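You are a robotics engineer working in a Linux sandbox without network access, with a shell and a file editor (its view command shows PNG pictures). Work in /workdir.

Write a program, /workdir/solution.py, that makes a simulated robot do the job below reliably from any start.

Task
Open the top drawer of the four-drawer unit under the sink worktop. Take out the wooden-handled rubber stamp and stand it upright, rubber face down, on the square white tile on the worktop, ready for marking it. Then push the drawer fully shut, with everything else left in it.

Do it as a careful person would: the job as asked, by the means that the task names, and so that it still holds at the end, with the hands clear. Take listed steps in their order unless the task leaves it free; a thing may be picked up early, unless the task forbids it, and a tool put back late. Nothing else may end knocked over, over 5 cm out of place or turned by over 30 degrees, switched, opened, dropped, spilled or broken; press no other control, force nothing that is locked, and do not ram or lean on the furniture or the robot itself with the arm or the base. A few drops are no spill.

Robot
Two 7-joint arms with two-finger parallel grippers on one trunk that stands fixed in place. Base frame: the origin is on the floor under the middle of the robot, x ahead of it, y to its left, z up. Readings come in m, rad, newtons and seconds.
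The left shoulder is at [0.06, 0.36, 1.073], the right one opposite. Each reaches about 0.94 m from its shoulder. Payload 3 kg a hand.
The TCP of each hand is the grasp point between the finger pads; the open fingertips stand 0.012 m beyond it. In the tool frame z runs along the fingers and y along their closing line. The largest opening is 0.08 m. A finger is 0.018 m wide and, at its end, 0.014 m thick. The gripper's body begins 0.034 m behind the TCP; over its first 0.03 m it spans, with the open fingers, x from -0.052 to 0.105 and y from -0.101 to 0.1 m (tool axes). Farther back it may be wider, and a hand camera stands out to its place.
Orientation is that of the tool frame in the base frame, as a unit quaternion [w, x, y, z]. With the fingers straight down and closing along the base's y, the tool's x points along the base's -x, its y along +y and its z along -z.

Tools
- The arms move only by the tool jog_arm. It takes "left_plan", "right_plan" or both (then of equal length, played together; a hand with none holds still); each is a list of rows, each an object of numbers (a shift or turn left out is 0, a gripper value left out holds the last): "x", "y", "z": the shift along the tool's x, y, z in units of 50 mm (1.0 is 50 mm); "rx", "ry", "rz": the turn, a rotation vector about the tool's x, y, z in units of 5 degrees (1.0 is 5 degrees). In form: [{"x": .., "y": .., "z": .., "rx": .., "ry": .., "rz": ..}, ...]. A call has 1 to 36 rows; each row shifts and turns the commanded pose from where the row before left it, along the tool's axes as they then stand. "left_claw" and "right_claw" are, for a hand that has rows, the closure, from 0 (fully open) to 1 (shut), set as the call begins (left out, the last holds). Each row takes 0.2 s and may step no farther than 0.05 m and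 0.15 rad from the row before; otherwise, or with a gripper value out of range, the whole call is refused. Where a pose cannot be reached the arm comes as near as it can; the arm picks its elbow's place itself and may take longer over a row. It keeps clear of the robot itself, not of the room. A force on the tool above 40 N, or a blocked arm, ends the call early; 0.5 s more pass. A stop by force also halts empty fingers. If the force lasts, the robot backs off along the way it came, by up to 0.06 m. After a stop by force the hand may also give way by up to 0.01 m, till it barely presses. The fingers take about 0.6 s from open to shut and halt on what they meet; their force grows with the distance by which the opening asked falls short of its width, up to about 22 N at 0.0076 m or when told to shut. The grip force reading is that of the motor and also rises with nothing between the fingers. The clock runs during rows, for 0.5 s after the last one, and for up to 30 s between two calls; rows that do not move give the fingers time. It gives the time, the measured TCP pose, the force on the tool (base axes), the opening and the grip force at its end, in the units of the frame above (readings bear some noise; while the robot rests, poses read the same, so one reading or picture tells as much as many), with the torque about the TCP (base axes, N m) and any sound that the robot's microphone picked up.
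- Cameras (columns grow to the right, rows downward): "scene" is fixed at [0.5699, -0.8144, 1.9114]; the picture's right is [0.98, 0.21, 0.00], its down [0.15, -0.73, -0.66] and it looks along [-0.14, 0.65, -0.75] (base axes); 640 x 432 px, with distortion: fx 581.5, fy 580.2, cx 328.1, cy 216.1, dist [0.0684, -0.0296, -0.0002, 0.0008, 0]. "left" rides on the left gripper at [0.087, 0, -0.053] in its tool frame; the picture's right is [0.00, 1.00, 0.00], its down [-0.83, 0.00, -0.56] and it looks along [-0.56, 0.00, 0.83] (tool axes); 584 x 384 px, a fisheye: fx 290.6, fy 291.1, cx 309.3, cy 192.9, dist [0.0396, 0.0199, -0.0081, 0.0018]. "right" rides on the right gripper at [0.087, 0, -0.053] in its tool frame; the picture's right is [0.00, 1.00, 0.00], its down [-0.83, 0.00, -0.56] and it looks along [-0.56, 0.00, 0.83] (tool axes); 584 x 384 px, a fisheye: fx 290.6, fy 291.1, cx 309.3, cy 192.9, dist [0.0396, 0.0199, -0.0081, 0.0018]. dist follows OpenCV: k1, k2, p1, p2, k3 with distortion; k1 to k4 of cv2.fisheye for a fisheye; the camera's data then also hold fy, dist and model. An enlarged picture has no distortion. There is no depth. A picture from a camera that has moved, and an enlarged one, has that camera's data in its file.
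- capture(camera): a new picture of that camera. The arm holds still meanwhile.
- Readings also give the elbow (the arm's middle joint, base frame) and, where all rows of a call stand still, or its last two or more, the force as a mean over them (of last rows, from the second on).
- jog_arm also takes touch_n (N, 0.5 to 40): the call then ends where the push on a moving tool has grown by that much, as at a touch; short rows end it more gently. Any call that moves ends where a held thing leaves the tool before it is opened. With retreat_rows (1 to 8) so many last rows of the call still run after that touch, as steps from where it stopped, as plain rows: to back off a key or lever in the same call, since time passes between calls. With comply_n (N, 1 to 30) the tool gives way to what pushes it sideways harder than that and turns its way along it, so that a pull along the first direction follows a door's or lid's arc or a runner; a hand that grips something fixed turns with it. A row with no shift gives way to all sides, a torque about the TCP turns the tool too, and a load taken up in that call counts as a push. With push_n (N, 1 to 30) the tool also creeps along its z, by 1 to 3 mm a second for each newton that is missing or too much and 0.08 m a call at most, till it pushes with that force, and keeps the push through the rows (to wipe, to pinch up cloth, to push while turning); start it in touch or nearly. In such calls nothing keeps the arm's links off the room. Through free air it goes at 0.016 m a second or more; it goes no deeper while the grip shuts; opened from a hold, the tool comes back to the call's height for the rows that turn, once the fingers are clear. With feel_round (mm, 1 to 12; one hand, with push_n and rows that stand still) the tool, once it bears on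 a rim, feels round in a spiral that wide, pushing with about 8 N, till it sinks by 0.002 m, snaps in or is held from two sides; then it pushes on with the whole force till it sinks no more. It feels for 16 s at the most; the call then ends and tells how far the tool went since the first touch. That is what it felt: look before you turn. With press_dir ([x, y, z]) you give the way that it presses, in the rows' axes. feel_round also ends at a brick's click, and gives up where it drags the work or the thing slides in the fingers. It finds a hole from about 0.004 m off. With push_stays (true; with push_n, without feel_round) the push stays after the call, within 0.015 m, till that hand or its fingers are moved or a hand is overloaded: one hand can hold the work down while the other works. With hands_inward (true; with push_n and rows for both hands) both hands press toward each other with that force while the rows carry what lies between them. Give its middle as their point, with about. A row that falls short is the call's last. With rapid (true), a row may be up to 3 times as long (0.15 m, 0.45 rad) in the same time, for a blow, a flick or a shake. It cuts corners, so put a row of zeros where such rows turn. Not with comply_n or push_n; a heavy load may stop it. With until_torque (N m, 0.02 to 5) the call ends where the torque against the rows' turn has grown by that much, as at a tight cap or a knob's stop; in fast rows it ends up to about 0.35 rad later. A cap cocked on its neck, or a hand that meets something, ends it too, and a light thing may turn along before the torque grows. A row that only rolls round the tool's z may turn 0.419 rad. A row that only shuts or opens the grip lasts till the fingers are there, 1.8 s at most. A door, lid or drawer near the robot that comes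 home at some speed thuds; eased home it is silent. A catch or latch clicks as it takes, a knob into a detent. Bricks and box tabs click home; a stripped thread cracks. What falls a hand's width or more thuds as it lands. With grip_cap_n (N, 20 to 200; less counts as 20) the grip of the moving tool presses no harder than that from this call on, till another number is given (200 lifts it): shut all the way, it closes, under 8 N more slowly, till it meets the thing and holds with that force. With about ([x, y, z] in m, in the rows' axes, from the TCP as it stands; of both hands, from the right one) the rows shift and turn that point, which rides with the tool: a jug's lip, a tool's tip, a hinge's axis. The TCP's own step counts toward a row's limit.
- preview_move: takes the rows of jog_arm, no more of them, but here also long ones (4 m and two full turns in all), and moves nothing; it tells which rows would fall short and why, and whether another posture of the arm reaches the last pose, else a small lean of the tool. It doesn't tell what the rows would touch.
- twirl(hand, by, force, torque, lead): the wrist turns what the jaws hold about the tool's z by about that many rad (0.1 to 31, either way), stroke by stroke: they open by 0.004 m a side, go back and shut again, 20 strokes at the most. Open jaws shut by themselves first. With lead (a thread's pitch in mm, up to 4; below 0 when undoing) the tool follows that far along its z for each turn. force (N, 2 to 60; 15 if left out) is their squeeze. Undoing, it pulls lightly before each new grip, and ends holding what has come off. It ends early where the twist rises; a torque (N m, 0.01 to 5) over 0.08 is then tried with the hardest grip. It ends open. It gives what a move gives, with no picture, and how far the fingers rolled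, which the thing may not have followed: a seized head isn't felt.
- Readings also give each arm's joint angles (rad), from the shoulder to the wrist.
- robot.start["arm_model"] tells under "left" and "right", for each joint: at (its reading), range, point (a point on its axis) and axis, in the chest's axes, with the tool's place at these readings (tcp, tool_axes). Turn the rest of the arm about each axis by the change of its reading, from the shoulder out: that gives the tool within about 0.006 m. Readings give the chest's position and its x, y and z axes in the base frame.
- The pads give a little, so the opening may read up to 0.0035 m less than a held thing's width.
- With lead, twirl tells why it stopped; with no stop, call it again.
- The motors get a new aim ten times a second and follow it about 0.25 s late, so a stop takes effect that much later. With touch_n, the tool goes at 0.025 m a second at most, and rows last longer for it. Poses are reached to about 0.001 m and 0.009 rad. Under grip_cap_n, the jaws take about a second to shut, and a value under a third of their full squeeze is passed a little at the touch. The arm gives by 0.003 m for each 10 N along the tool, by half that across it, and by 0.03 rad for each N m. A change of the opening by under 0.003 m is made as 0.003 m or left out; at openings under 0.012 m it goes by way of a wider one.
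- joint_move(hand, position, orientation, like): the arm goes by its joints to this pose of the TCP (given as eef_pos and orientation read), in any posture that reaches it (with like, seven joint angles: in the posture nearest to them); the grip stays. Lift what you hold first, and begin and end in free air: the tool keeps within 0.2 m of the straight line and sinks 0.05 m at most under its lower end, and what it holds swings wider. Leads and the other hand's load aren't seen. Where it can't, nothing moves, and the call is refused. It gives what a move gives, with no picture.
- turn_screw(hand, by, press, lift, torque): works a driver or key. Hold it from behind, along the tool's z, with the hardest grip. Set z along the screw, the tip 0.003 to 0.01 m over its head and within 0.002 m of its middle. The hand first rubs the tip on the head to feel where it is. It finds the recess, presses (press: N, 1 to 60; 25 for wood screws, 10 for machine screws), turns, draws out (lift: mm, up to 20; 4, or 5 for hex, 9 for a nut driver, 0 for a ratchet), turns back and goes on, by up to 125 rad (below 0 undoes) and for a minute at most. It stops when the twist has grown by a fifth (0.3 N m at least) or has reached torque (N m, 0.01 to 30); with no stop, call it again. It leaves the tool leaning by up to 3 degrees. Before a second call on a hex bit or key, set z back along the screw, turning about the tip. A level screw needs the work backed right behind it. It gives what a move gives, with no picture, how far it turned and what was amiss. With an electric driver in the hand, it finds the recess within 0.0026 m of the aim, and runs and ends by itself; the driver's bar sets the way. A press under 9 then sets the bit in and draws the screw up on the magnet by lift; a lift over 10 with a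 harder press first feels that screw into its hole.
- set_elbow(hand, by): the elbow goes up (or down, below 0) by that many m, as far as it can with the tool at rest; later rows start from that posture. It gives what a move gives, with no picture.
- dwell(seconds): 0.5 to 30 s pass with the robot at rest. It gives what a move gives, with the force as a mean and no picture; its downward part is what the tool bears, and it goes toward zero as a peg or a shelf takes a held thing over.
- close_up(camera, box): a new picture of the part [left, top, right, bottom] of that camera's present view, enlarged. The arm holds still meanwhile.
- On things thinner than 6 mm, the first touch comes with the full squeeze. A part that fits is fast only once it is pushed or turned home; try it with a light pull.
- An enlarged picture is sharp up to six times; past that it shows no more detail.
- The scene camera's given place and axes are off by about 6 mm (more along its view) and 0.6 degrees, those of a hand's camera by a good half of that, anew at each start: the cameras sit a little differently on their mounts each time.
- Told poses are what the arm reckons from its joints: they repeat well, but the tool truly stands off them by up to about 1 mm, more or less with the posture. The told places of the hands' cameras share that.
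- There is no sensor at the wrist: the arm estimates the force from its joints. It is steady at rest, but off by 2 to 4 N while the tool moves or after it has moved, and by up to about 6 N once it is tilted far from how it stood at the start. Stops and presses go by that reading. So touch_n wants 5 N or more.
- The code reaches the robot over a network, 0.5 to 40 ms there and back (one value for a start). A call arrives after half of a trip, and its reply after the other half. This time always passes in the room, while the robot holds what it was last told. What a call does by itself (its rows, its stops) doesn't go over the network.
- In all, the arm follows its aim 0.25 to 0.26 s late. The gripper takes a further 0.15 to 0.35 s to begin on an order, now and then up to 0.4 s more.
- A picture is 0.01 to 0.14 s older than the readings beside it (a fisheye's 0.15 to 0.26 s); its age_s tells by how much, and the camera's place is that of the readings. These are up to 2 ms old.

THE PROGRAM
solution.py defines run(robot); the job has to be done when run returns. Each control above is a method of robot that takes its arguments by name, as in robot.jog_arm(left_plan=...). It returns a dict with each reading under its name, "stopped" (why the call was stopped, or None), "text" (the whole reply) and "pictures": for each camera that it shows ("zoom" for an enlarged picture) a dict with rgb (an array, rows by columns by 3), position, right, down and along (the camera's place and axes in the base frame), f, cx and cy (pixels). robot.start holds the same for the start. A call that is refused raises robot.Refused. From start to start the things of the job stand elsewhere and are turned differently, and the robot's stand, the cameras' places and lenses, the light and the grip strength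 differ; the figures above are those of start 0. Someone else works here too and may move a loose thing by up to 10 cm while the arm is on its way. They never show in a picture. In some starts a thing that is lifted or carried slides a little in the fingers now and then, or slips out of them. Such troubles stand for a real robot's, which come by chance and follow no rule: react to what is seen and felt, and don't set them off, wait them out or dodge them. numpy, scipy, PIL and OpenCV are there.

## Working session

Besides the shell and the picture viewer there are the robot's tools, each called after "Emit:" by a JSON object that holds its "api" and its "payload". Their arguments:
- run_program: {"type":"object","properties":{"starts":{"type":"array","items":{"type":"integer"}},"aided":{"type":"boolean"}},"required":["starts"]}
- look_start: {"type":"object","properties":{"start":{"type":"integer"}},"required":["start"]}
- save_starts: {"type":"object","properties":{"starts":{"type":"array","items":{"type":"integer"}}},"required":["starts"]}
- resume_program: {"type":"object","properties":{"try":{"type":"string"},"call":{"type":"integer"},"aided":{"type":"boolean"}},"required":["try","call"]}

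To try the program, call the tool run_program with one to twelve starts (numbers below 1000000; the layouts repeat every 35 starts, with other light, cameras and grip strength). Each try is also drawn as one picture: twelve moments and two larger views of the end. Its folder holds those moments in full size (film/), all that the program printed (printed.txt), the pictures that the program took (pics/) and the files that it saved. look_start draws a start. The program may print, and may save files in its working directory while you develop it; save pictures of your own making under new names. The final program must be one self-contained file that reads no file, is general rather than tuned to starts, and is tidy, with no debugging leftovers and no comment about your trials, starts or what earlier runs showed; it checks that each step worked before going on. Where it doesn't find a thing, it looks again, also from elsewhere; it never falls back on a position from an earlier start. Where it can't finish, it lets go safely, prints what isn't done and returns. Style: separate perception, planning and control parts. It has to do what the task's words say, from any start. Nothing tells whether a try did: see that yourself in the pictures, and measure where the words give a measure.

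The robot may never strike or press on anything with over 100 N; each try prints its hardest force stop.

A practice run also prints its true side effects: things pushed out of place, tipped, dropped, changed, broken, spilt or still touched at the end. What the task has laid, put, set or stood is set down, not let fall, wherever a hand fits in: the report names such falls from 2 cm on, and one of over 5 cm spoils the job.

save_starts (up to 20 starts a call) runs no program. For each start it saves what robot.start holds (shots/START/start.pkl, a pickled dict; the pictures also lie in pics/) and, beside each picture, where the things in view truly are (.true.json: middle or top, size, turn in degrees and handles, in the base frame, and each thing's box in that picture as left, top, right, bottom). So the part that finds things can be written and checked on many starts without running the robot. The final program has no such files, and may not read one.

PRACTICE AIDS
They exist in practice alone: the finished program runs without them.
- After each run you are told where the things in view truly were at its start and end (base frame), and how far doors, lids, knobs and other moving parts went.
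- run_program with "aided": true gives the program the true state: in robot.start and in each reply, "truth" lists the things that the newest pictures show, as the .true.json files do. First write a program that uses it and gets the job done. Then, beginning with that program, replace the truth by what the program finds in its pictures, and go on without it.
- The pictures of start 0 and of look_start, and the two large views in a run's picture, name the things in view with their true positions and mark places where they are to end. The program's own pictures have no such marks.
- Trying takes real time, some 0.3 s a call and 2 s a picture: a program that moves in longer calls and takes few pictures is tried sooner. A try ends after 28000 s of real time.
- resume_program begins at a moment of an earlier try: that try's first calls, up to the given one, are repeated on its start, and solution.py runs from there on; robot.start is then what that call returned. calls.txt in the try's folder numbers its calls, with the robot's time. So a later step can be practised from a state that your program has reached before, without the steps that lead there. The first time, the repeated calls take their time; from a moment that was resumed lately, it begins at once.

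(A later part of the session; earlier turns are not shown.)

```bash
cd /workdir/dev && ls -la . src src_v1 && cat build.sh && wc -l src/*.py
```

```text
.:
total 248
drwxr-xr-x 4 agent agent 4096 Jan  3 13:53 .
drwxr-xr-x 7 agent agent 4096 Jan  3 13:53 ..
-rw-r--r-- 1 agent agent  597 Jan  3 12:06 aided.py
-rwxr-xr-x 1 agent agent  211 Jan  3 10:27 build.sh
-rw-r--r-- 1 agent agent 2841 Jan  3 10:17 cam.py
-rw-r--r-- 1 agent agent 1811 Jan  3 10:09 camc.py
-rw-r--r-- 1 agent agent 1985 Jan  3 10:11 ctl.py
-rw-r--r-- 1 agent agent 3857 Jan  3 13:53 debug.py
-rw-r--r-- 1 agent agent 1906 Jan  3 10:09 e1.py
-rw-r--r-- 1 agent agent 2284 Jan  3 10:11 e2.py
-rw-r--r-- 1 agent agent 1243 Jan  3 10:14 e3.py
-rw-r--r-- 1 agent agent 1833 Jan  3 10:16 e4.py
-rw-r--r-- 1 agent agent 2948 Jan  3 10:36 e5.py
-rw-r--r-- 1 agent agent  921 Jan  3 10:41 e6.py
-rw-r--r-- 1 agent agent  122 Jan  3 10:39 e6b.py
-rw-r--r-- 1 agent agent  305 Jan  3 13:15 ed.py
-rw-r--r-- 1 agent agent 1695 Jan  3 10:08 kin.py
-rw-r--r-- 1 agent agent 1481 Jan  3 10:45 lg.py
-rw-r--r-- 1 agent agent 1600 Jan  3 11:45 lv.py
-rw-r--r-- 1 agent agent  658 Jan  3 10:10 mont.py
-rw-r--r-- 1 agent agent  870 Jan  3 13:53 resume.py
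drwxr-xr-x 2 agent agent 4096 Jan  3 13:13 src
drwxr-xr-x 2 agent agent 4096 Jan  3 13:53 src_v1
-rw-r--r-- 1 agent agent 1017 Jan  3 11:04 stamps.pkl
-rw-r--r-- 1 agent agent 1242 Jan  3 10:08 t1.py
-rw-r--r-- 1 agent agent  598 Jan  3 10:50 t10.py
-rw-r--r-- 1 agent agent  746 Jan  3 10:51 t11.py
-rw-r--r-- 1 agent agent 1132 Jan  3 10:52 t12.py
-rw-r--r-- 1 agent agent 1095 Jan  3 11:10 t13.py
-rw-r--r-- 1 agent agent 1219 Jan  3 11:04 t14.py
-rw-r--r-- 1 agent agent  580 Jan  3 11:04 t15.py
-rw-r--r-- 1 agent agent  396 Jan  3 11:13 t16.py
-rw-r--r-- 1 agent agent 1123 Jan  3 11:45 t17.py
-rw-r--r-- 1 agent agent  552 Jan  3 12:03 t18.py
-rw-r--r-- 1 agent agent 1349 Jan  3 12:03 t19.py
-rw-r--r-- 1 agent agent  536 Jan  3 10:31 t2.py
-rw-r--r-- 1 agent agent 1324 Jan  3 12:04 t20.py
-rw-r--r-- 1 agent agent  642 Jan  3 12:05 t21.py
-rw-r--r-- 1 agent agent 1050 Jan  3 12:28 t22.py
-rw-r--r-- 1 agent agent 3275 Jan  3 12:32 t23.py
-rw-r--r-- 1 agent agent  805 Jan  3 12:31 t24.py
-rw-r--r-- 1 agent agent  527 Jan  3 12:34 t25.py
-rw-r--r-- 1 agent agent 1086 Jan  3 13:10 t26.py
-rw-r--r-- 1 agent agent  467 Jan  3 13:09 t27.py
-rw-r--r-- 1 agent agent  601 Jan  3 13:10 t28.py
-rw-r--r-- 1 agent agent  791 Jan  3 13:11 t29.py
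-rw-r--r-- 1 agent agent 1601 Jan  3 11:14 t3.py
-rw-r--r-- 1 agent agent  458 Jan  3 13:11 t30.py
-rw-r--r-- 1 agent agent  750 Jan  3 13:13 t31.py
-rw-r--r-- 1 agent agent  520 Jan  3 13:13 t32.py
-rw-r--r-- 1 agent agent  660 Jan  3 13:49 t33.py
-rw-r--r-- 1 agent agent  868 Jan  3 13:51 t34.py
-rw-r--r-- 1 agent agent  115 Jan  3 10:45 t4.py
-rw-r--r-- 1 agent agent  507 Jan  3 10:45 t5.py
-rw-r--r-- 1 agent agent  521 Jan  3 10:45 t6.py
-rw-r--r-- 1 agent agent 1917 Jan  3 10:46 t7.py
-rw-r--r-- 1 agent agent  510 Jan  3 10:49 t8.py
-rw-r--r-- 1 agent agent  666 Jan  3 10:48 t9.py
-rw-r--r-- 1 agent agent  680 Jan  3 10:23 tp1.py
-rw-r--r-- 1 agent agent  985 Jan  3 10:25 tp2.py
-rwxr-xr-x 1 agent agent  268 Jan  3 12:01 tr.sh

src:
total 108
drwxr-xr-x 2 agent agent  4096 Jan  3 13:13 .
drwxr-xr-x 4 agent agent  4096 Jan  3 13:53 ..
-rw-r--r-- 1 agent agent  7800 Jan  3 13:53 a_head.py
-rw-r--r-- 1 agent agent  6959 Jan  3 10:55 b1_view.py
-rw-r--r-- 1 agent agent  3039 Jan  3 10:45 b2_counter.py
-rw-r--r-- 1 agent agent  6374 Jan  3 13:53 b3_things.py
-rw-r--r-- 1 agent agent 11290 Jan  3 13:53 b4_stamp.py
-rw-r--r-- 1 agent agent 19687 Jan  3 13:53 c1_arm.py
-rw-r--r-- 1 agent agent  9144 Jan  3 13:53 c2_drawer.py
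-rw-r--r-- 1 agent agent  5571 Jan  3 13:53 d1_driver.py
-rw-r--r-- 1 agent agent 20086 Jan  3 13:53 d2_job.py

src_v1:
total 108
drwxr-xr-x 2 agent agent  4096 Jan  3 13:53 .
drwxr-xr-x 4 agent agent  4096 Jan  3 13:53 ..
-rw-r--r-- 1 agent agent  7485 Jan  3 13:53 a_head.py
-rw-r--r-- 1 agent agent  6959 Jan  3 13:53 b1_view.py
-rw-r--r-- 1 agent agent  3039 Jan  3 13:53 b2_counter.py
-rw-r--r-- 1 agent agent  6375 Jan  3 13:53 b3_things.py
-rw-r--r-- 1 agent agent  9846 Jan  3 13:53 b4_stamp.py
-rw-r--r-- 1 agent agent 16896 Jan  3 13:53 c1_arm.py
-rw-r--r-- 1 agent agent  8923 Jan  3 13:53 c2_drawer.py
-rw-r--r-- 1 agent agent  5481 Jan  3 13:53 d1_driver.py
-rw-r--r-- 1 agent agent 19521 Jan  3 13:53 d2_job.py
#!/bin/bash
# usage: build.sh [extra files appended]
cd /workdir/dev
cat src/*.py "$@" > /workdir/solution.py
python3 -m py_compile /workdir/solution.py && wc -l /workdir/solution.py
rm -rf /workdir/__pycache__
  195 src/a_head.py
  148 src/b1_view.py
   59 src/b2_counter.py
  115 src/b3_things.py
  217 src/b4_stamp.py
  358 src/c1_arm.py
  153 src/c2_drawer.py
  127 src/d1_driver.py
  413 src/d2_job.py
 1785 total
```

```bash
cd /workdir/dev && cat src/a*.py src/b1*.py
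```

```text
"""Take the rubber stamp from the top drawer, stand it on the tile and shut the drawer.

Perception finds the counter, the tile, the stamp and the clutter in the hand cameras'
pictures. Planning picks arms, grips and paths that are in reach and clear of the room.
Control plays them and checks every step. Lengths are in m and angles in rad.
"""
import itertools
from collections import namedtuple

import cv2
import numpy as np
from scipy import ndimage, optimize
from scipy.spatial.transform import Rotation

HANDS = ("right", "left")
UP = np.array([0.0, 0.0, 1.0])

# Sizes of the furniture, in the counter frame: its origin is on the floor under the middle
# of the shut top drawer's handle, x runs into the counter and y to the left along it.
# A box is (lower corner, upper corner).
WORKTOP_Z = 0.91
WORKTOP_END = -0.233
SINK_RIM = 0.255
BAR_Z, BAR_RADIUS, BAR_HALF = 0.805, 0.006, 0.1
BAR_SHINE = 0.0037      # from the bar's axis to the far edge of its bright side
DRAWER_FLOOR, DRAWER_HALF, DRAWER_FRONT = 0.767, 0.167, 0.07
WORKTOP = ((0.0, WORKTOP_END, 0.88), (0.63, 1.6, WORKTOP_Z))
FITTINGS = (
    WORKTOP,
    ((0.04, WORKTOP_END, 0.0), (0.63, 1.6, 0.735)),     # carcass under the top drawer
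    ((0.04, 0.21, 0.0), (0.63, 1.6, 0.88)),             # cupboard beside it
    ((0.04, WORKTOP_END, 0.0), (0.63, -0.21, 0.88)),    # end panel
    ((-0.01, -0.1, 0.2), (0.04, 0.1, 0.668)),           # handles of the lower drawers
    ((0.62, -2.0, 0.0), (0.8, 2.0, 2.5)),               # wall
    ((0.37, -0.15, 1.36), (0.63, 1.6, 1.7)),            # shelf
    ((0.3, 0.35, 0.9), (0.63, 0.7, 1.3)),               # tap
)
DRAWER_PANEL = ((0.04, -0.21, 0.73), (0.058, 0.21, 0.872))
DRAWER_HANDLE = ((-BAR_RADIUS, -BAR_HALF, BAR_Z - BAR_RADIUS), (0.04, BAR_HALF, BAR_Z + BAR_RADIUS))
DRAWER_BODY = (
    DRAWER_PANEL,
    ((0.058, -0.18, 0.755), (DRAWER_FRONT, 0.18, 0.845)),
    ((0.058, DRAWER_HALF, 0.755), (0.55, 0.18, 0.845)),
    ((0.058, -0.18, 0.755), (0.55, -DRAWER_HALF, 0.845)),
)
DRAWER_BOTTOM = ((0.058, -0.18, 0.7), (0.55, 0.18, DRAWER_FLOOR))

TILE_SIDE = 0.1
TILE_Z = WORKTOP_Z + 0.007
TILE_PLACES = ((0.02, WORKTOP_END + 0.02, 0.9), (0.5, SINK_RIM - 0.02, 1.0))     # where its middle can be

# The stamp's frame has its origin in the middle of the rubber face, x along the block's
# long side and z up the handle.
STAMP_RUBBER = ((-0.0285, -0.0135, 0.0), (0.0285, 0.0135, 0.003))
STAMP_BLOCK = ((-0.03, -0.015, 0.003), (0.03, 0.015, 0.021))
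STAMP_LABEL = ((-0.029, -0.015, 0.004), (0.029, -0.015, 0.02))
STAMP_NECK = ((0.021, 0.0085), (0.036, 0.0066))     # height, radius
STAMP_KNOB = ((0.038, 0.007), (0.05, 0.011), (0.056, 0.0126), (0.061, 0.0132), (0.066, 0.0127),
              (0.07, 0.0113), (0.073, 0.0085), (0.074, 0.005))
STAMP_BOXES = (((-0.03, -0.015, 0.0), (0.03, 0.015, 0.021)), ((-0.012, -0.012, 0.021), (0.012, 0.012, 0.073)))
BLOCK_MIDDLE, KNOB_MIDDLE, KNOB_RADIUS = np.mean(STAMP_BLOCK, 0), 0.061 * UP, 0.0132

# The robot: its platform and mast in the base frame, a hand in its tool frame.
ROBOT_BODY = (((-0.25, -0.5, 0.7), (0.17, 0.5, 0.74)), ((-0.25, -0.05, 0.74), (-0.14, 0.05, 1.9)))
PALM = ((-0.026, -0.102, -0.112), (0.026, 0.102, -0.034))
HAND_BODY = (
    PALM,
    ((-0.054, -0.018, -0.083), (-0.026, 0.018, -0.044)),
    ((0.026, -0.007, -0.1), (0.08, 0.007, -0.068)),       # camera stalk
    ((0.076, -0.015, -0.085), (0.112, 0.015, -0.049)),    # camera
    ((-0.036, -0.093, -0.153), (0.036, -0.03, -0.112)),
)
# A finger from tip to root: how far out from the pad's face, and from where to where along z.
FINGER = ((0.0, 0.014, -0.006, 0.012), (0.006, 0.021, -0.016, -0.006), (0.01, 0.028, -0.034, -0.016))
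PAD_AHEAD = 0.003       # the pads' middle, beyond the TCP
MAX_GAP = 0.08


class Failure(Exception):
    """A step did not work."""


# ======================================================================================
# Geometry
# ======================================================================================

class Pose(namedtuple("Pose", "p R")):
    """A frame: its origin and its axes (as columns)."""

    def out(self, points):
        """Points of this frame, told in its parent's."""
        return np.asarray(points, float) @ self.R.T + self.p

    def into(self, points):
        """Points of the parent frame, told in this one."""
        return (np.asarray(points, float) - self.p) @ self.R

    def times(self, other):
        return Pose(self.out(other.p), self.R @ other.R)

    def inverse(self):
        return Pose(-self.p @ self.R, self.R.T)

    def shifted(self, by):
        return Pose(self.p + by, self.R)

    def turned(self, by, about):
        """Turned by a rotation vector of the parent frame, about one of its own points."""
        pivot, turn = self.out(about), rotation(by)
        return Pose(pivot + turn @ (self.p - pivot), turn @ self.R)

    def toward(self, other, share):
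        turn = rotation_vector(self.R.T @ other.R)
        return Pose(self.p + share * (other.p - self.p), self.R @ rotation(share * turn))

    def apart(self, other):
        """Distance and angle to another pose."""
        return (np.linalg.norm(other.p - self.p),
                np.linalg.norm(rotation_vector(self.R.T @ other.R)))


def rotation(vector):
    return Rotation.from_rotvec(vector).as_matrix()


def rotation_vector(matrix):
    return Rotation.from_matrix(matrix).as_rotvec()


def turn_between(first, second):
    """The rotation vector that takes one direction to another by the shortest way."""
    return Rotation.align_vectors([second], [first])[0].as_rotvec()


def about_z(angle):
    return rotation([0.0, 0.0, angle])


def level_pose(x, y, z, yaw):
    return Pose(np.array([x, y, z], float), about_z(yaw))


def heading(vector):
    return np.arctan2(vector[1], vector[0])


def other_hand(hand):
    return HANDS[1 - HANDS.index(hand)]


def fingers_down(yaw=0.0, lean=0.0, cant=0.0):
    """Tool axes with the fingers down. A positive lean swings them away from the camera; a cant lifts one."""
    return about_z(yaw) @ rotation([cant, 0.0, 0.0]) @ rotation([0.0, -lean, 0.0]) @ np.diag([-1.0, 1.0, -1.0])


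def box_corners(box, grow=0.0):
    low, high = np.array(box[0]) - grow, np.array(box[1]) + grow
    return np.array(list(itertools.product(*zip(low, high))))


def box_surface(box, spacing, edges_only=False):
    """A lattice of points on a box's faces, or on its edges."""
    axes = [np.linspace(a, b, int(np.ceil((b - a) / spacing)) + 1) for a, b in zip(*box)]
    points = np.stack(np.meshgrid(*axes), -1).reshape(-1, 3)
    return points[(np.isclose(points, box[0]) | np.isclose(points, box[1])).sum(1) > edges_only]


def box_distance(points, box):
    """Signed distance from points to a box."""
    x, y, z = (np.abs(points[..., axis] - float(low + high) / 2) - float(high - low) / 2
               for axis, (low, high) in enumerate(zip(*box)))
    outside = np.sqrt(np.maximum(x, 0) ** 2 + np.maximum(y, 0) ** 2 + np.maximum(z, 0) ** 2)
    return outside + np.minimum(np.maximum(np.maximum(x, y), z), 0)


def lathed(profile):
    """Points on rings round the z axis, from pairs of height and radius."""
    angles = np.radians(20) * np.arange(18)
    return np.array([[radius * np.cos(a), radius * np.sin(a), z] for z, radius in profile for a in angles])


def slid_out(box, opening):
    """A box of the drawer, with the drawer open by so much."""
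    return tuple((x - opening, y, z) for x, y, z in box)


def finger_boxes(gap):
    """Boxes that cover the two fingers, in the tool frame."""
    boxes = []
    for (near, far, back, front), side in itertools.product(FINGER, (1, -1)):
        low, high = sorted((side * (gap / 2 + near), side * (gap / 2 + far)))
        boxes.append(((-0.01, low, back), (0.01, high, front)))
    return boxes


# ======================================================================================
# Perception
# ======================================================================================

class Grid:
    """A level raster in some frame; rows run along its x and columns along its y."""

    def __init__(self, frame, xs, ys, z, step):
        self.frame, self.z, self.step = frame, z, step
        self.x, self.y = np.arange(*xs, step), np.arange(*ys, step)
        self.shape = (len(self.x), len(self.y))

    def local(self, rows, columns):
        rows, columns = np.broadcast_arrays(rows, columns)
        return np.stack([self.x[0] + rows * self.step, self.y[0] + columns * self.step,
                         np.full(rows.shape, self.z)], -1)

    def points(self):
        return self.frame.out(self.local(*np.indices(self.shape)))


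class View:
    """One picture of a hand's camera, with the geometry of its rays.

    mount is the correction to the told camera pose (a shift and a rotation vector in the
    camera's axes). It is shared by all views of that camera.
    """

    def __init__(self, picture, tool, gap, mount):
        self.rgb = np.asarray(picture["rgb"])
        u, _, vt = np.linalg.svd(np.array([picture[k] for k in ("right", "down", "along")], float).T)
        self.told = Pose(np.array(picture["position"], float), u @ vt)
        self.focal = np.array([picture["f"], picture.get("fy", picture["f"])], float)
        self.centre = np.array([picture["cx"], picture["cy"]], float)
        self.fisheye = np.array(picture["dist"], float) if picture.get("model") == "fisheye" else None
        self.tool, self.gap, self.mount = tool, gap, mount
        self.size = np.array(self.rgb.shape[1::-1])

    def camera(self, mount=None):
        mount = self.mount if mount is None else mount
        return self.told.times(Pose(mount[:3], rotation(mount[3:])))

    def _stretch(self, angle):
        return np.polyval([*self.fisheye[::-1], 1.0], angle * angle)

    def project(self, points):
        return self.project_own(self.camera().into(points))

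    def project_own(self, local):
        """Pixels of points given in the camera's own axes."""
        if self.fisheye is None:
            flat = local[..., :2] / np.maximum(local[..., 2:], 1e-3)
        else:
            radius = np.maximum(np.linalg.norm(local[..., :2], axis=-1, keepdims=True), 1e-9)
            angle = np.arctan2(radius, local[..., 2:])
            flat = local[..., :2] / radius * angle * self._stretch(angle)
        return flat * self.focal + self.centre

    def own_rays(self, pixels):
        flat = (np.asarray(pixels, float) - self.centre) / self.focal
        if self.fisheye is None:
            rays = np.concatenate([flat, np.ones_like(flat[..., :1])], -1)
            return rays / np.linalg.norm(rays, axis=-1, keepdims=True)
        angle = radius = np.maximum(np.linalg.norm(flat, axis=-1, keepdims=True), 1e-9)
        for _ in range(8):
            angle = radius / self._stretch(angle)
        return np.concatenate([flat / radius * np.sin(angle), np.cos(angle)], -1)

    def at_height(self, pixels, z, mount=None):
        """Where the rays of these pixels meet a level plane."""
        camera = self.camera(mount)
        rays = self.own_rays(pixels) @ camera.R.T
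        return camera.p + rays * (z - camera.p[2]) / np.minimum(rays[..., 2:], -1e-3)

    def usable(self, hidden=()):
        """Mask of the pixels not covered by the hand itself or by the (frame, box) pairs given."""
        mask = np.ones(self.rgb.shape[:2], np.uint8)
        own = [(self.tool, box) for box in (PALM, *finger_boxes(self.gap))]
        for frame, box in [*own, *hidden]:
            grown = (np.array(box[0]) - 0.003, np.array(box[1]) + 0.003)
            local = self.camera().into(frame.out(box_surface(grown, 0.03)))
            local = local[local[:, 2] > 0.01]
            if len(local) < 3:
                continue
            pixels = np.clip(self.project_own(local), -2e4, 2e4)
            cv2.fillConvexPoly(mask, cv2.convexHull(pixels.astype(np.int32)), 0)
        if self.fisheye is not None:
            rows, columns = np.indices(mask.shape)
            mask[np.hypot(columns - self.centre[0], rows - self.centre[1]) > 1.08 * self.focal[0]] = 0
        return mask

    def sample(self, points, hidden=()):
        """Colours at a raster of points, and where they are really seen."""
        pixels = self.project(points).astype(np.float32)
        colours = cv2.remap(self.rgb.astype(np.float32), pixels, None, cv2.INTER_LINEAR,
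                            borderMode=cv2.BORDER_REPLICATE)
        return colours, cv2.remap(self.usable(hidden), pixels, None, cv2.INTER_NEAREST) > 0


def blur(image, sigma):
    return cv2.GaussianBlur(image.astype(np.float32), (0, 0), sigma)


def shrunk(mask, by):
    return ndimage.minimum_filter(mask, 2 * by + 1)


def turned_raster(image, angle):
    """A raster seen in axes turned by angle about its middle, and the map back to its (column, row)."""
    middle = ((image.shape[1] - 1) / 2, (image.shape[0] - 1) / 2)
    back = cv2.getRotationMatrix2D(middle, np.degrees(angle), 1.0)
    flags = cv2.INTER_LINEAR | cv2.WARP_INVERSE_MAP
    return cv2.warpAffine(image, back, image.shape[1::-1], flags=flags), back


def edge_from(slope, length, before):
    """How well an edge begins at each cell and runs on along the row for so many cells."""
    ahead = cv2.blur(slope, (length, 1), anchor=(0, 0), borderType=cv2.BORDER_CONSTANT)
    behind = cv2.blur(slope, (before, 1), anchor=(before - 1, 0), borderType=cv2.BORDER_CONSTANT)
    return np.maximum(ahead - np.maximum(behind, 0), 0)


def find_counter(views):
    """The counter frame, roughly, from the bright worktop's front right corner; or None."""
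    grid = Grid(level_pose(0, 0, 0, 0), (0.0, 1.4), (-0.7, 0.7), WORKTOP_Z, 0.004)
    slopes, weight = np.zeros((2, *grid.shape), np.float32), np.zeros(grid.shape, np.float32)
    for view in views:
        colours, seen = view.sample(grid.points())
        grey = blur((colours.mean(2) / 255) ** 2, 1.5)
        seen = shrunk(seen, 3)
        slopes += np.gradient(grey) * seen
        weight += seen
    slopes /= np.maximum(weight, 1)
    best = (0.0, None)
    for yaw in np.radians(np.arange(-75, 76, 1.5)):
        c, s = np.cos(yaw), np.sin(yaw)
        inward, back = turned_raster(np.clip((c * slopes[0] + s * slopes[1]) / 0.1, -1, 1), yaw)
        leftward, _ = turned_raster(np.clip((c * slopes[1] - s * slopes[0]) / 0.1, -1, 1), yaw)
        score = edge_from(inward, 110, 40) * edge_from(leftward.T, 70, 40).T
        row, column = np.unravel_index(score.argmax(), score.shape)
        if score[row, column] > best[0]:
            corner = grid.local(*(back @ [column, row, 1])[::-1])
            best = (score[row, column], level_pose(*corner[:2], 0.0, yaw))
    if best[0] < 0.15:
        return None
    return best[1].times(level_pose(0, -WORKTOP_END, 0, 0))
```

```bash
cd /workdir/dev && cat src/b2*.py src/b3*.py src/b4*.py
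```

```text
def peak_at(profiles):
    """Where each row peaks, to a fraction of a cell, and how high."""
    rows = np.arange(len(profiles))
    index = profiles[:, 1:-1].argmax(1) + 1
    before, top, after = (profiles[rows, index + k] for k in (-1, 0, 1))
    return index + np.clip((after - before) / np.maximum(2 * (2 * top - before - after), 1e-6), -1, 1), top


def edge_pixels(view, first, last, outward, reach):
    """Pixels where the brightness drops most, going outward across a line between two points."""
    line = np.linspace(first, last, int(np.linalg.norm(last - first) / 0.002))
    offsets = np.arange(-reach, reach, 0.0005)
    colours, seen = view.sample(line[:, None] + offsets[:, None] * outward)
    grey = ndimage.gaussian_filter(colours.mean(2), (1.5, 2.0))
    index, drop = peak_at(-np.gradient(grey, axis=1))
    found = line + np.interp(index, np.arange(len(offsets)), offsets)[:, None] * outward
    return view.project(found[seen.all(1) & (drop > 2.5)][::4])


def refine_counter(views, counter):
    """Fit the counter frame and the cameras' mounts to the worktop's front and right edges.

    The mounts are changed in place. Tells the frame, or None if the edges do not fit.
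    """
    mounts = list({id(view.mount): view.mount for view in views}.values())
    spread = np.tile([0.004] * 3 + [0.006] * 3, len(mounts))
    corner = np.array([0.0, WORKTOP_END, WORKTOP_Z])
    edges = ((0, corner + [0.0, 0.015, 0.0], corner + [0.0, 0.8, 0.0]),
             (1, corner + [0.015, 0.0, 0.0], corner + [0.45, 0.0, 0.0]))

    def apply(values):
        for mount, part in zip(mounts, values[3:].reshape(-1, 6)):
            mount[:] = part
        return level_pose(values[0], values[1], 0.0, values[2])

    def offsets(values, found):
        frame = apply(values)
        return [frame.into(view.at_height(pixels, WORKTOP_Z))[:, axis] - corner[axis]
                for view, axis, pixels in found]

    def residuals(values, found, scale):
        damped = [scale * np.arcsinh(np.tanh(part / scale / 2) * 2) / (0.0006 * np.sqrt(len(part) / 2))
                  for part in offsets(values, found)]
        return np.concatenate([*damped, values[3:] / spread])

    values = np.r_[counter.p[:2], heading(counter.R[:, 0]), np.concatenate(mounts)]
    for reach, scale in ((0.04, 0.02), (0.015, 0.004), (0.005, 0.0012)):
        frame = apply(values)
        found = [(view, axis, edge_pixels(view, *frame.out([first, last]), -frame.R[:, axis], reach))
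                 for view in views for axis, first, last in edges]
        found = [entry for entry in found if len(entry[2]) >= 8]
        if len({entry[1] for entry in found}) < 2:
            return None
        values = optimize.least_squares(residuals, values, args=(found, scale), x_scale=0.005, max_nfev=12).x
    fitting = [np.mean(np.abs(part) < 0.002) > 0.6 for part in offsets(values, found)]
    DBG.append([np.median(np.abs(part))*1000 for part in offsets(values, found)])
    return apply(values) if sum(fitting) >= 1.5 * len(views) else None

DBG=[]
def find_opening(view, counter, about):
    """How far the drawer is out, from its handle's bright side near that opening; or None."""
    grid = Grid(counter, (-about - 0.06, min(-about + 0.06, 0.02)), (-0.135, 0.135), BAR_Z, 0.0005)
    colours, seen = view.sample(grid.points())
    drop = -np.gradient(blur(np.log(colours.mean(2) + 10), 1.5), axis=0) * shrunk(seen, 4)

    def across(near, far):
        return drop[:, (np.abs(grid.y) >= near) & (np.abs(grid.y) < far)].mean(1)

    middle = across(0.0, 0.06)
    score = np.minimum(middle, 2 * across(0.086, BAR_HALF - 0.003)) - np.maximum(across(0.11, 0.135), 0)
    if score.max() < 0.02:
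        return None
    index, _ = peak_at((middle * (np.abs(grid.x - grid.x[score.argmax()]) < 0.002))[None])
    DBG.append(score.max())
    return BAR_SHINE - grid.local(index[0], 0)[0]


def tile_clues(views, grid, hidden):
    """Layers over the worktop: the brightness slope's direction (two), plainness, and what is seen at all."""
    local = grid.local(*np.indices(grid.shape))
    brink = local[..., :2] < [0.008, WORKTOP_END + 0.008]
    finer = grid.frame.out(grid.local(*np.indices(2 * np.array(grid.shape)) / 2 - 0.25))
    layers, weight = np.zeros((*grid.shape, 3), np.float32), np.zeros((*grid.shape, 1), np.float32)
    for view in views:
        colours, seen = view.sample(finer, hidden)
        colours = cv2.resize(colours, grid.shape[::-1], interpolation=cv2.INTER_AREA)
        seen = (shrunk(seen, 3)[::2, ::2] & (colours.min(2) < 252) & (local[..., 1] < SINK_RIM))[..., None]
        slope = np.dstack(np.gradient(blur(np.log(colours.mean(2) + 10), 0.5)))
        slope -= blur(np.clip(slope, -0.03, 0.03), 3)
        steepness = np.linalg.norm(slope, axis=2)
        plain = (steepness < 0.025) & (colours.min(2) > 0.45 * colours.max(2)) & (colours.max(2) > 50)
        layers += np.dstack([slope / (steepness[..., None] + 0.02), plain]) * seen
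        weight += seen
    layers /= np.maximum(weight, 1)
    # The worktop's own edges are weak proof of a side, whatever the pictures show there.
    layers = np.where(brink.any(2, keepdims=True), np.dstack([0.25 * brink, np.ones(grid.shape)]), layers)
    return np.dstack([layers * (weight > 0), weight > 0]).astype(np.float32)


def find_tile(views, counter, expected=None, hidden=()):
    """The pose of the tile's top; or None. Less proof is asked where it is expected.

    The tile is a plain, pale square that is brighter than what lies just outside its sides.
    """
    grid = Grid(counter, (-0.12, 0.62), (-0.37, 0.37), TILE_Z, 0.002)
    side = round(TILE_SIDE / grid.step)
    clues = tile_clues(views, grid, hidden)
    local = grid.local(*np.indices(grid.shape))
    belief = (box_distance(local, TILE_PLACES) <= 0).astype(np.float32)
    if expected is not None:
        belief *= 1 + 0.6 * (np.linalg.norm(local - counter.into(expected.p), axis=2) < 0.008)
    best = (0.38, None)
    for yaw in np.radians(np.arange(0, 90, 2.0)):
        turned, back = turned_raster(clues, yaw)
        slopes, plain, seen = turned[..., :2] @ about_z(yaw)[:2, :2], turned[..., 2], turned[..., 3]
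        inner = (side - 9, side - 9)
        score = turned_raster(belief, yaw)[0] * (cv2.blur(plain, inner) + 0.05) / (cv2.blur(seen, inner) + 0.05)
        for axis, along in enumerate(((side - 3, 1), (1, side - 3))):
            share, rise = cv2.blur(seen, along), cv2.blur(slopes[..., axis], along)
            for sign in (1, -1):
                edge = np.maximum(sign * rise + 0.04 * (1 - share), 0) / (0.4 + 0.6 * share) + 0.02
                edge = 0.9 * ndimage.maximum_filter1d(edge, 3, axis) + 0.1 * edge
                score *= np.roll(edge, sign * side // 2, axis) ** 0.25
        row, column = np.unravel_index(score.argmax(), score.shape)
        if score[row, column] > best[0]:
            middle = grid.local(*(back @ [column, row, 1])[::-1])
            best = (score[row, column], counter.times(level_pose(*middle, yaw)))
    DBG.append(best[0])
    return best[1]


def bare_worktop(view, grid, tile):
    """Where a view shows the worktop itself or the tile: no outline parts it from the front edge."""
    points = grid.points()
    local = grid.frame.into(points)
    colours, seen = view.sample(points)
    seen &= box_distance(local, WORKTOP) < 1e-6
    slope = np.dstack(np.gradient(blur(np.log(colours.mean(2) + 10), 1.2)))
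    steepness = np.linalg.norm(slope - blur(np.clip(slope, -0.02, 0.02), 4), axis=2)
    grain = np.median(steepness[seen]) if seen.any() else 0.0
    smooth = (steepness < np.clip(2.5 * grain, 0.006, 0.025)) & (colours.min(2) > 0.45 * colours.max(2))
    known_flat = (np.abs(tile.into(points)[..., :2]).max(2) < TILE_SIDE / 2 + 0.015) | (local[..., 0] < 0.015)
    patches, _ = ndimage.label(shrunk(seen & (smooth | known_flat), 4))
    bare = np.isin(patches, patches[(local[..., 0] < 0.03) & (patches > 0)])
    return ndimage.binary_dilation(bare, np.ones((3, 3)), 5) & seen


class Clutter:
    """What stands on the worktop, as columns: all space that no view shows to be empty."""

    STEP = 0.01

    def __init__(self, views, counter, tile):
        grid = Grid(counter, (-0.1, 0.7), (WORKTOP_END - 0.1, SINK_RIM + 0.1), WORKTOP_Z, 0.002)
        self.low = np.array([-0.2, WORKTOP_END - 0.2, WORKTOP_Z])
        cells = self.low + self.STEP * np.moveaxis(np.indices((84, 90, 45)), 0, -1)
        empty = box_distance(cells * [1, 1, 0], ((0.01, WORKTOP_END + 0.01, -1), (0.62, SINK_RIM - 0.01, 1))) > 0
        for view in views:
            eye = counter.into(view.camera().p)
            below = cells[..., 2] < eye[2] - 0.05
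            ground = eye + (cells[below] - eye) * (eye[2] - WORKTOP_Z) / (eye[2] - cells[below][:, 2:])
            index = (ground[:, :2] - [grid.x[0], grid.y[0]]) / grid.step
            empty[below] |= ndimage.map_coordinates(bare_worktop(view, grid, tile), index.T, order=0)
        filled = np.cumprod(~empty, axis=2).astype(bool)
        self.height = self.STEP * filled.sum(2)
        filled[..., 0] = False
        self.distances = ndimage.distance_transform_edt(~filled) * self.STEP

    def distance(self, local):
        """Distance from points of the counter frame to the clutter."""
        index = np.moveaxis((local - self.low) / self.STEP, -1, 0)
        return ndimage.map_coordinates(self.distances, index, order=1, cval=1.0) - self.STEP


def white_of(view):
    """The tint that white things have in a view."""
    colours = view.rgb[view.usable() > 0].astype(np.float32) + 1
    colours = colours[colours.max(1) < 252]
    grey = colours.mean(1, keepdims=True)
    return np.median((colours / grey)[grey[:, 0] >= np.percentile(grey, 60)], axis=0)


def stamp_colours(colours, white):
    """How much each pixel looks like the stamp's wood, its knob and its rubber (0 to 1 each)."""
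    red, green, blue = np.moveaxis(colours / white, -1, 0)
    warmth = (red - blue) / (red + blue + 20)
    hue = (green - blue) / np.maximum(red - blue, 1)
    hue = np.where(colours[..., 0] > 248, np.minimum(hue, 0.6), hue)       # overexposed wood turns yellow
    warm = np.clip((warmth - 0.07) / 0.1, 0, 1)
    wood = warm * np.clip((0.27 - np.abs(hue - 0.54)) / 0.08, 0, 1)
    rubber = warm * np.clip((0.4 - hue) / 0.1, 0, 1)
    grey = (red + green + blue) / 3
    neutral = np.abs(warmth) + np.abs(green - (red + blue) / 2) / (grey + 10) < 0.2
    dull = ndimage.grey_opening(grey, 15)       # without the gloss on the knob
    dark = np.clip((0.55 - dull / np.percentile(grey, 70)) / 0.2, 0, 1) * neutral
    return np.dstack([wood, dark * (1 - wood), rubber]).astype(np.float32)


class StampPicture:
    """The part of a view round one place, to compare drawings of the stamp with."""

    SIZE, CELL = 220, 0.0008
    WOOD, KNOB, RUBBER, OTHER = range(1, 5)
    INKS = np.eye(5, 3, -1, np.float32)
    # The stamp's convex parts, from its face upward.
    PARTS = ((RUBBER, box_corners(STAMP_RUBBER)), (WOOD, box_corners(STAMP_BLOCK)),
             (OTHER, lathed(STAMP_NECK)), (KNOB, lathed(STAMP_KNOB)))

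    def __init__(self, view, place, hidden=()):
        camera = view.camera()
        toward = camera.into(place)
        self.eye = Pose(camera.p, camera.R @ rotation(turn_between(UP, toward)))
        self.focal = np.linalg.norm(toward) / self.CELL
        self.place = place
        colours, self.seen = view.sample(self.eye.p + self.rays(np.dstack(np.indices((self.SIZE,) * 2)[::-1])),
                                         [part for part in hidden if self.covers(*part)])
        self.likeness = stamp_colours(colours, white_of(view)) * self.seen[..., None]
        self.gain = (self.likeness - np.float32(0.5)) * self.seen[..., None]

    def rays(self, cells):
        flat = (np.asarray(cells, float) - self.SIZE / 2) / self.focal
        return np.concatenate([flat, np.ones_like(flat[..., :1])], -1) @ self.eye.R.T

    def covers(self, frame, box):
        """Whether a box stands between the camera and the place's surroundings."""
        ends = self.place + box_corners(((-0.03, -0.03, 0.0), (0.03, 0.03, 0.0)))
        ends = ends[box_distance(frame.into(np.linspace(ends, self.place, 8)), box).min(0) > 0]
        return len(ends) > 0 and box_distance(frame.into(np.linspace(ends, self.eye.p, 80)), box).min() < 0

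    def draw(self, stamp):
        """Which part of a stamp at that pose each cell shows, or 0."""
        canvas = np.zeros((self.SIZE, self.SIZE), np.uint8)
        eye, seen_from = stamp.into(self.eye.p), self.eye.inverse().times(stamp)

        def paint(kind, points):
            local = seen_from.out(points)
            cells = 16 * (local[:, :2] / local[:, 2:] * self.focal + self.SIZE / 2)
            cv2.fillConvexPoly(canvas, cv2.convexHull(np.round(cells).astype(np.int32)), kind, shift=4)

        for kind, points in sorted(self.PARTS, key=lambda part: -np.abs(part[1][:, 2] - eye[2]).min()):
            paint(kind, points)
            if kind == self.WOOD and eye[1] < STAMP_LABEL[0][1]:
                paint(self.OTHER, box_corners(STAMP_LABEL))
        return canvas

    def score(self, stamp):
        return float(np.vdot(self.INKS[self.draw(stamp)], self.gain))

    def slide(self, stamp):
        """The best score for the stamp moved across its support, and its pose then."""
        reach = 32
        drawing = self.INKS[self.draw(stamp)[reach:-reach, reach:-reach]]
        _, best, _, corner = cv2.minMaxLoc(cv2.matchTemplate(self.gain, drawing, cv2.TM_CCORR))
        ray = self.rays(np.array(corner) - reach + self.SIZE / 2)
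        return best, stamp.shifted(self.eye.p + ray * (self.place[2] - self.eye.p[2]) / ray[2] - self.place)

    def evidence(self, stamp):
        """For the warm parts and for the knob: how many cells bear out this pose, and how many should."""
        drawing = self.draw(stamp)
        masks = np.dstack([drawing == kind for kind in (self.WOOD, self.KNOB, self.RUBBER)])
        cores = ndimage.minimum_filter(masks, (3, 3, 1)) & self.seen[..., None]
        around = ndimage.maximum_filter(masks, (25, 25, 1)) & ~ndimage.maximum_filter(drawing > 0, 3)[..., None]
        wood, dark, rubber = np.moveaxis(self.likeness, -1, 0)
        warm = wood[cores[..., 0]].sum() + np.maximum(wood, rubber)[cores[..., 2]].sum()
        return np.array([[warm, cores[..., ::2].sum() + (self.likeness * around)[..., ::2].sum()],
                         [dark[cores[..., 1]].sum(), cores[..., 1].sum()]])


def agreement(pictures, stamp, trusted=False):
    """How fully the pictures bear out a pose, from 0 to 1. A trusted pose may have its block hidden."""
    warm, dark = sum(picture.evidence(stamp) for picture in pictures)
    warm += 150 * trusted
    return min(warm[0] / max(warm[1], 150), 0.25 + dark[0] / max(dark[1], 200))


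def resting_poses(place, support):
    """The ways the stamp can rest on a level support with its block's middle over a place."""
    tips = [(0, 0), (90, 0), (-90, 0), (0, 90), (0, -90), (0, 106), (0, -106)]
    for tip, yaw in itertools.product(tips, np.radians(15) * np.arange(24)):
        turn = about_z(yaw) @ rotation(np.radians([*tip, 0]))
        depth = -(np.vstack([box_corners(STAMP_BLOCK), box_corners(STAMP_RUBBER)]) @ turn[2]).min()
        yield Pose(np.r_[(place - turn @ BLOCK_MIDDLE)[:2], support + depth], turn)


def resting_guesses(picture, support, count):
    """The resting poses that suit a picture best."""
    slid = [picture.slide(pose) for pose in resting_poses(picture.place, support)]
    return [pose for _, pose in sorted(slid, key=lambda guess: -guess[0])[:count]]


def total_score(pictures, stamp):
    return sum(picture.score(stamp) for picture in pictures)


# The stamp's freedom in a fit, out of three shifts and three turns.
RESTING, LEANING, GRIPPED = np.eye(6)[[0, 1, 5]], np.eye(6), np.eye(6)[3:]


def fit_stamp(pictures, guesses, freedom=RESTING, pivot=BLOCK_MIDDLE):
    """The pose near one of the guesses that suits the pictures best."""

    def climb(stamp):
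        best = total_score(pictures, stamp)
        for step in (0.003, 0.0015, 0.0007, 0.0003):
            for _ in range(12):
                before = best
                for move in np.vstack([freedom, -freedom]) * step:
                    moved = stamp.turned(move[3:] / 0.035, pivot).shifted(move[:3])
                    score = total_score(pictures, moved)
                    if score > best:
                        best, stamp = score, moved
                if best == before:
                    break
        return best, stamp

    return max(map(climb, guesses), key=lambda fit: fit[0])[1]


# Where the stamp may be: how well the picture agrees, its pose, and the level that it rests on.
Sighting = namedtuple("Sighting", "agreement stamp support")


def spot_stamp(view, support_at, hidden):
    """Sightings of what may be the stamp, the likeliest first.

    support_at tells for a pixel the height of the surface that it shows, or None.
    """
    warm = stamp_colours(blur(view.rgb, 1.0), white_of(view))[..., ::2].sum(2) * view.usable() > 0.6
    _, _, sizes, centres = cv2.connectedComponentsWithStats(warm.astype(np.uint8))
    sightings = []
    for blob in 1 + np.argsort(-sizes[1:, cv2.CC_STAT_AREA])[:8]:
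        support = support_at(centres[blob])
        if support is None:
            continue
        place = view.at_height(centres[blob], support + 0.018)
        area = sizes[blob, cv2.CC_STAT_AREA] * (np.linalg.norm(place - view.camera().p) / view.focal[0]) ** 2
        if area < 0.5e-4:
            continue
        picture = StampPicture(view, place, hidden)
        stamp = fit_stamp([picture], resting_guesses(picture, support, 4))
        sightings.append(Sighting(agreement([picture], stamp), stamp, support))
        if sightings[-1].agreement > 0.85:
            break
    return sorted((seen for seen in sightings if seen.agreement > 0.15), key=lambda seen: -seen.agreement)


def measure_stamp(views, sighting, hidden):
    """The pose of a sighted stamp, from views from several sides; or None if they do not bear it out.

    Two views do for an upright stamp. A fallen one, which may be propped on something, needs more.
    """
    pictures = [StampPicture(view, sighting.stamp.out(BLOCK_MIDDLE), hidden) for view in views]
    stamp = fit_stamp(pictures, [sighting.stamp, pictures[-1].slide(sighting.stamp)[1]])
    DBG.append(agreement(pictures, stamp))
    if stamp.R[2, 2] > 0.99 and min(agreement([picture], stamp, True) for picture in pictures) > 0.8:
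        return stamp if agreement(pictures, stamp) > 0.8 else None
    if len(views) < 4:
        return None
    guesses = [stamp, *(pose for picture in pictures for pose in resting_guesses(picture, sighting.support, 2))]
    propped = [guess.turned(tip * guess.R[:, axis], BLOCK_MIDDLE).shifted(0.03 * abs(tip) * UP)
               for guess in guesses for axis in range(3) for tip in (0.3, -0.3)]
    ranked = sorted([*guesses, *propped], key=lambda guess: -total_score(pictures, guess))
    stamp = fit_stamp(pictures, ranked[:4], LEANING)
    DBG.append((DBG[-1], agreement(pictures, stamp)))
    return stamp if agreement(pictures, stamp) > 0.7 else None


def check_stamp(view, stamp, hidden):
    """The stamp's pose bettered by a new view, if it is still about where it was; or None."""
    picture = StampPicture(view, stamp.out(BLOCK_MIDDLE), hidden)
    fitted = fit_stamp([picture], [stamp, picture.slide(stamp)[1]])
    moved = np.linalg.norm(fitted.out([BLOCK_MIDDLE, KNOB_MIDDLE]) - stamp.out([BLOCK_MIDDLE, KNOB_MIDDLE]), axis=1)
    DBG.append((agreement([picture], fitted, True), *moved))
    return stamp.toward(fitted, 0.5) if moved.max() < 0.008 and agreement([picture], fitted, True) > 0.6 else None


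def check_held(view, stamp):
    """The pose of the held stamp: as given, unless the view shows it swung in the fingers."""
    picture, pivot = StampPicture(view, view.tool.p), stamp.into(view.tool.out(PAD_AHEAD * UP))
    swung = [stamp.turned(angle * view.tool.R[:, 1], pivot) for angle in np.arange(-1.5, 1.6, 0.15)]
    fitted = fit_stamp([picture], [stamp, *sorted(swung, key=picture.score)[-2:]], GRIPPED, pivot)
    DBG.append((agreement([picture], stamp), agreement([picture], fitted), np.degrees(fitted.apart(stamp)[1])))
    sure = agreement([picture], fitted) > max(0.6, agreement([picture], stamp) + 0.15)
    return fitted if sure and fitted.apart(stamp)[1] > 0.14 else stamp


def stands_on(stamp, tile):
    """Whether the stamp is upright with all of its face well inside the tile."""
    corners = tile.into(stamp.out(box_corners(STAMP_BLOCK)))
    return stamp.R[2, 2] > 0.98 and np.abs(corners[:, :2]).max() < TILE_SIDE / 2 - 0.003
```

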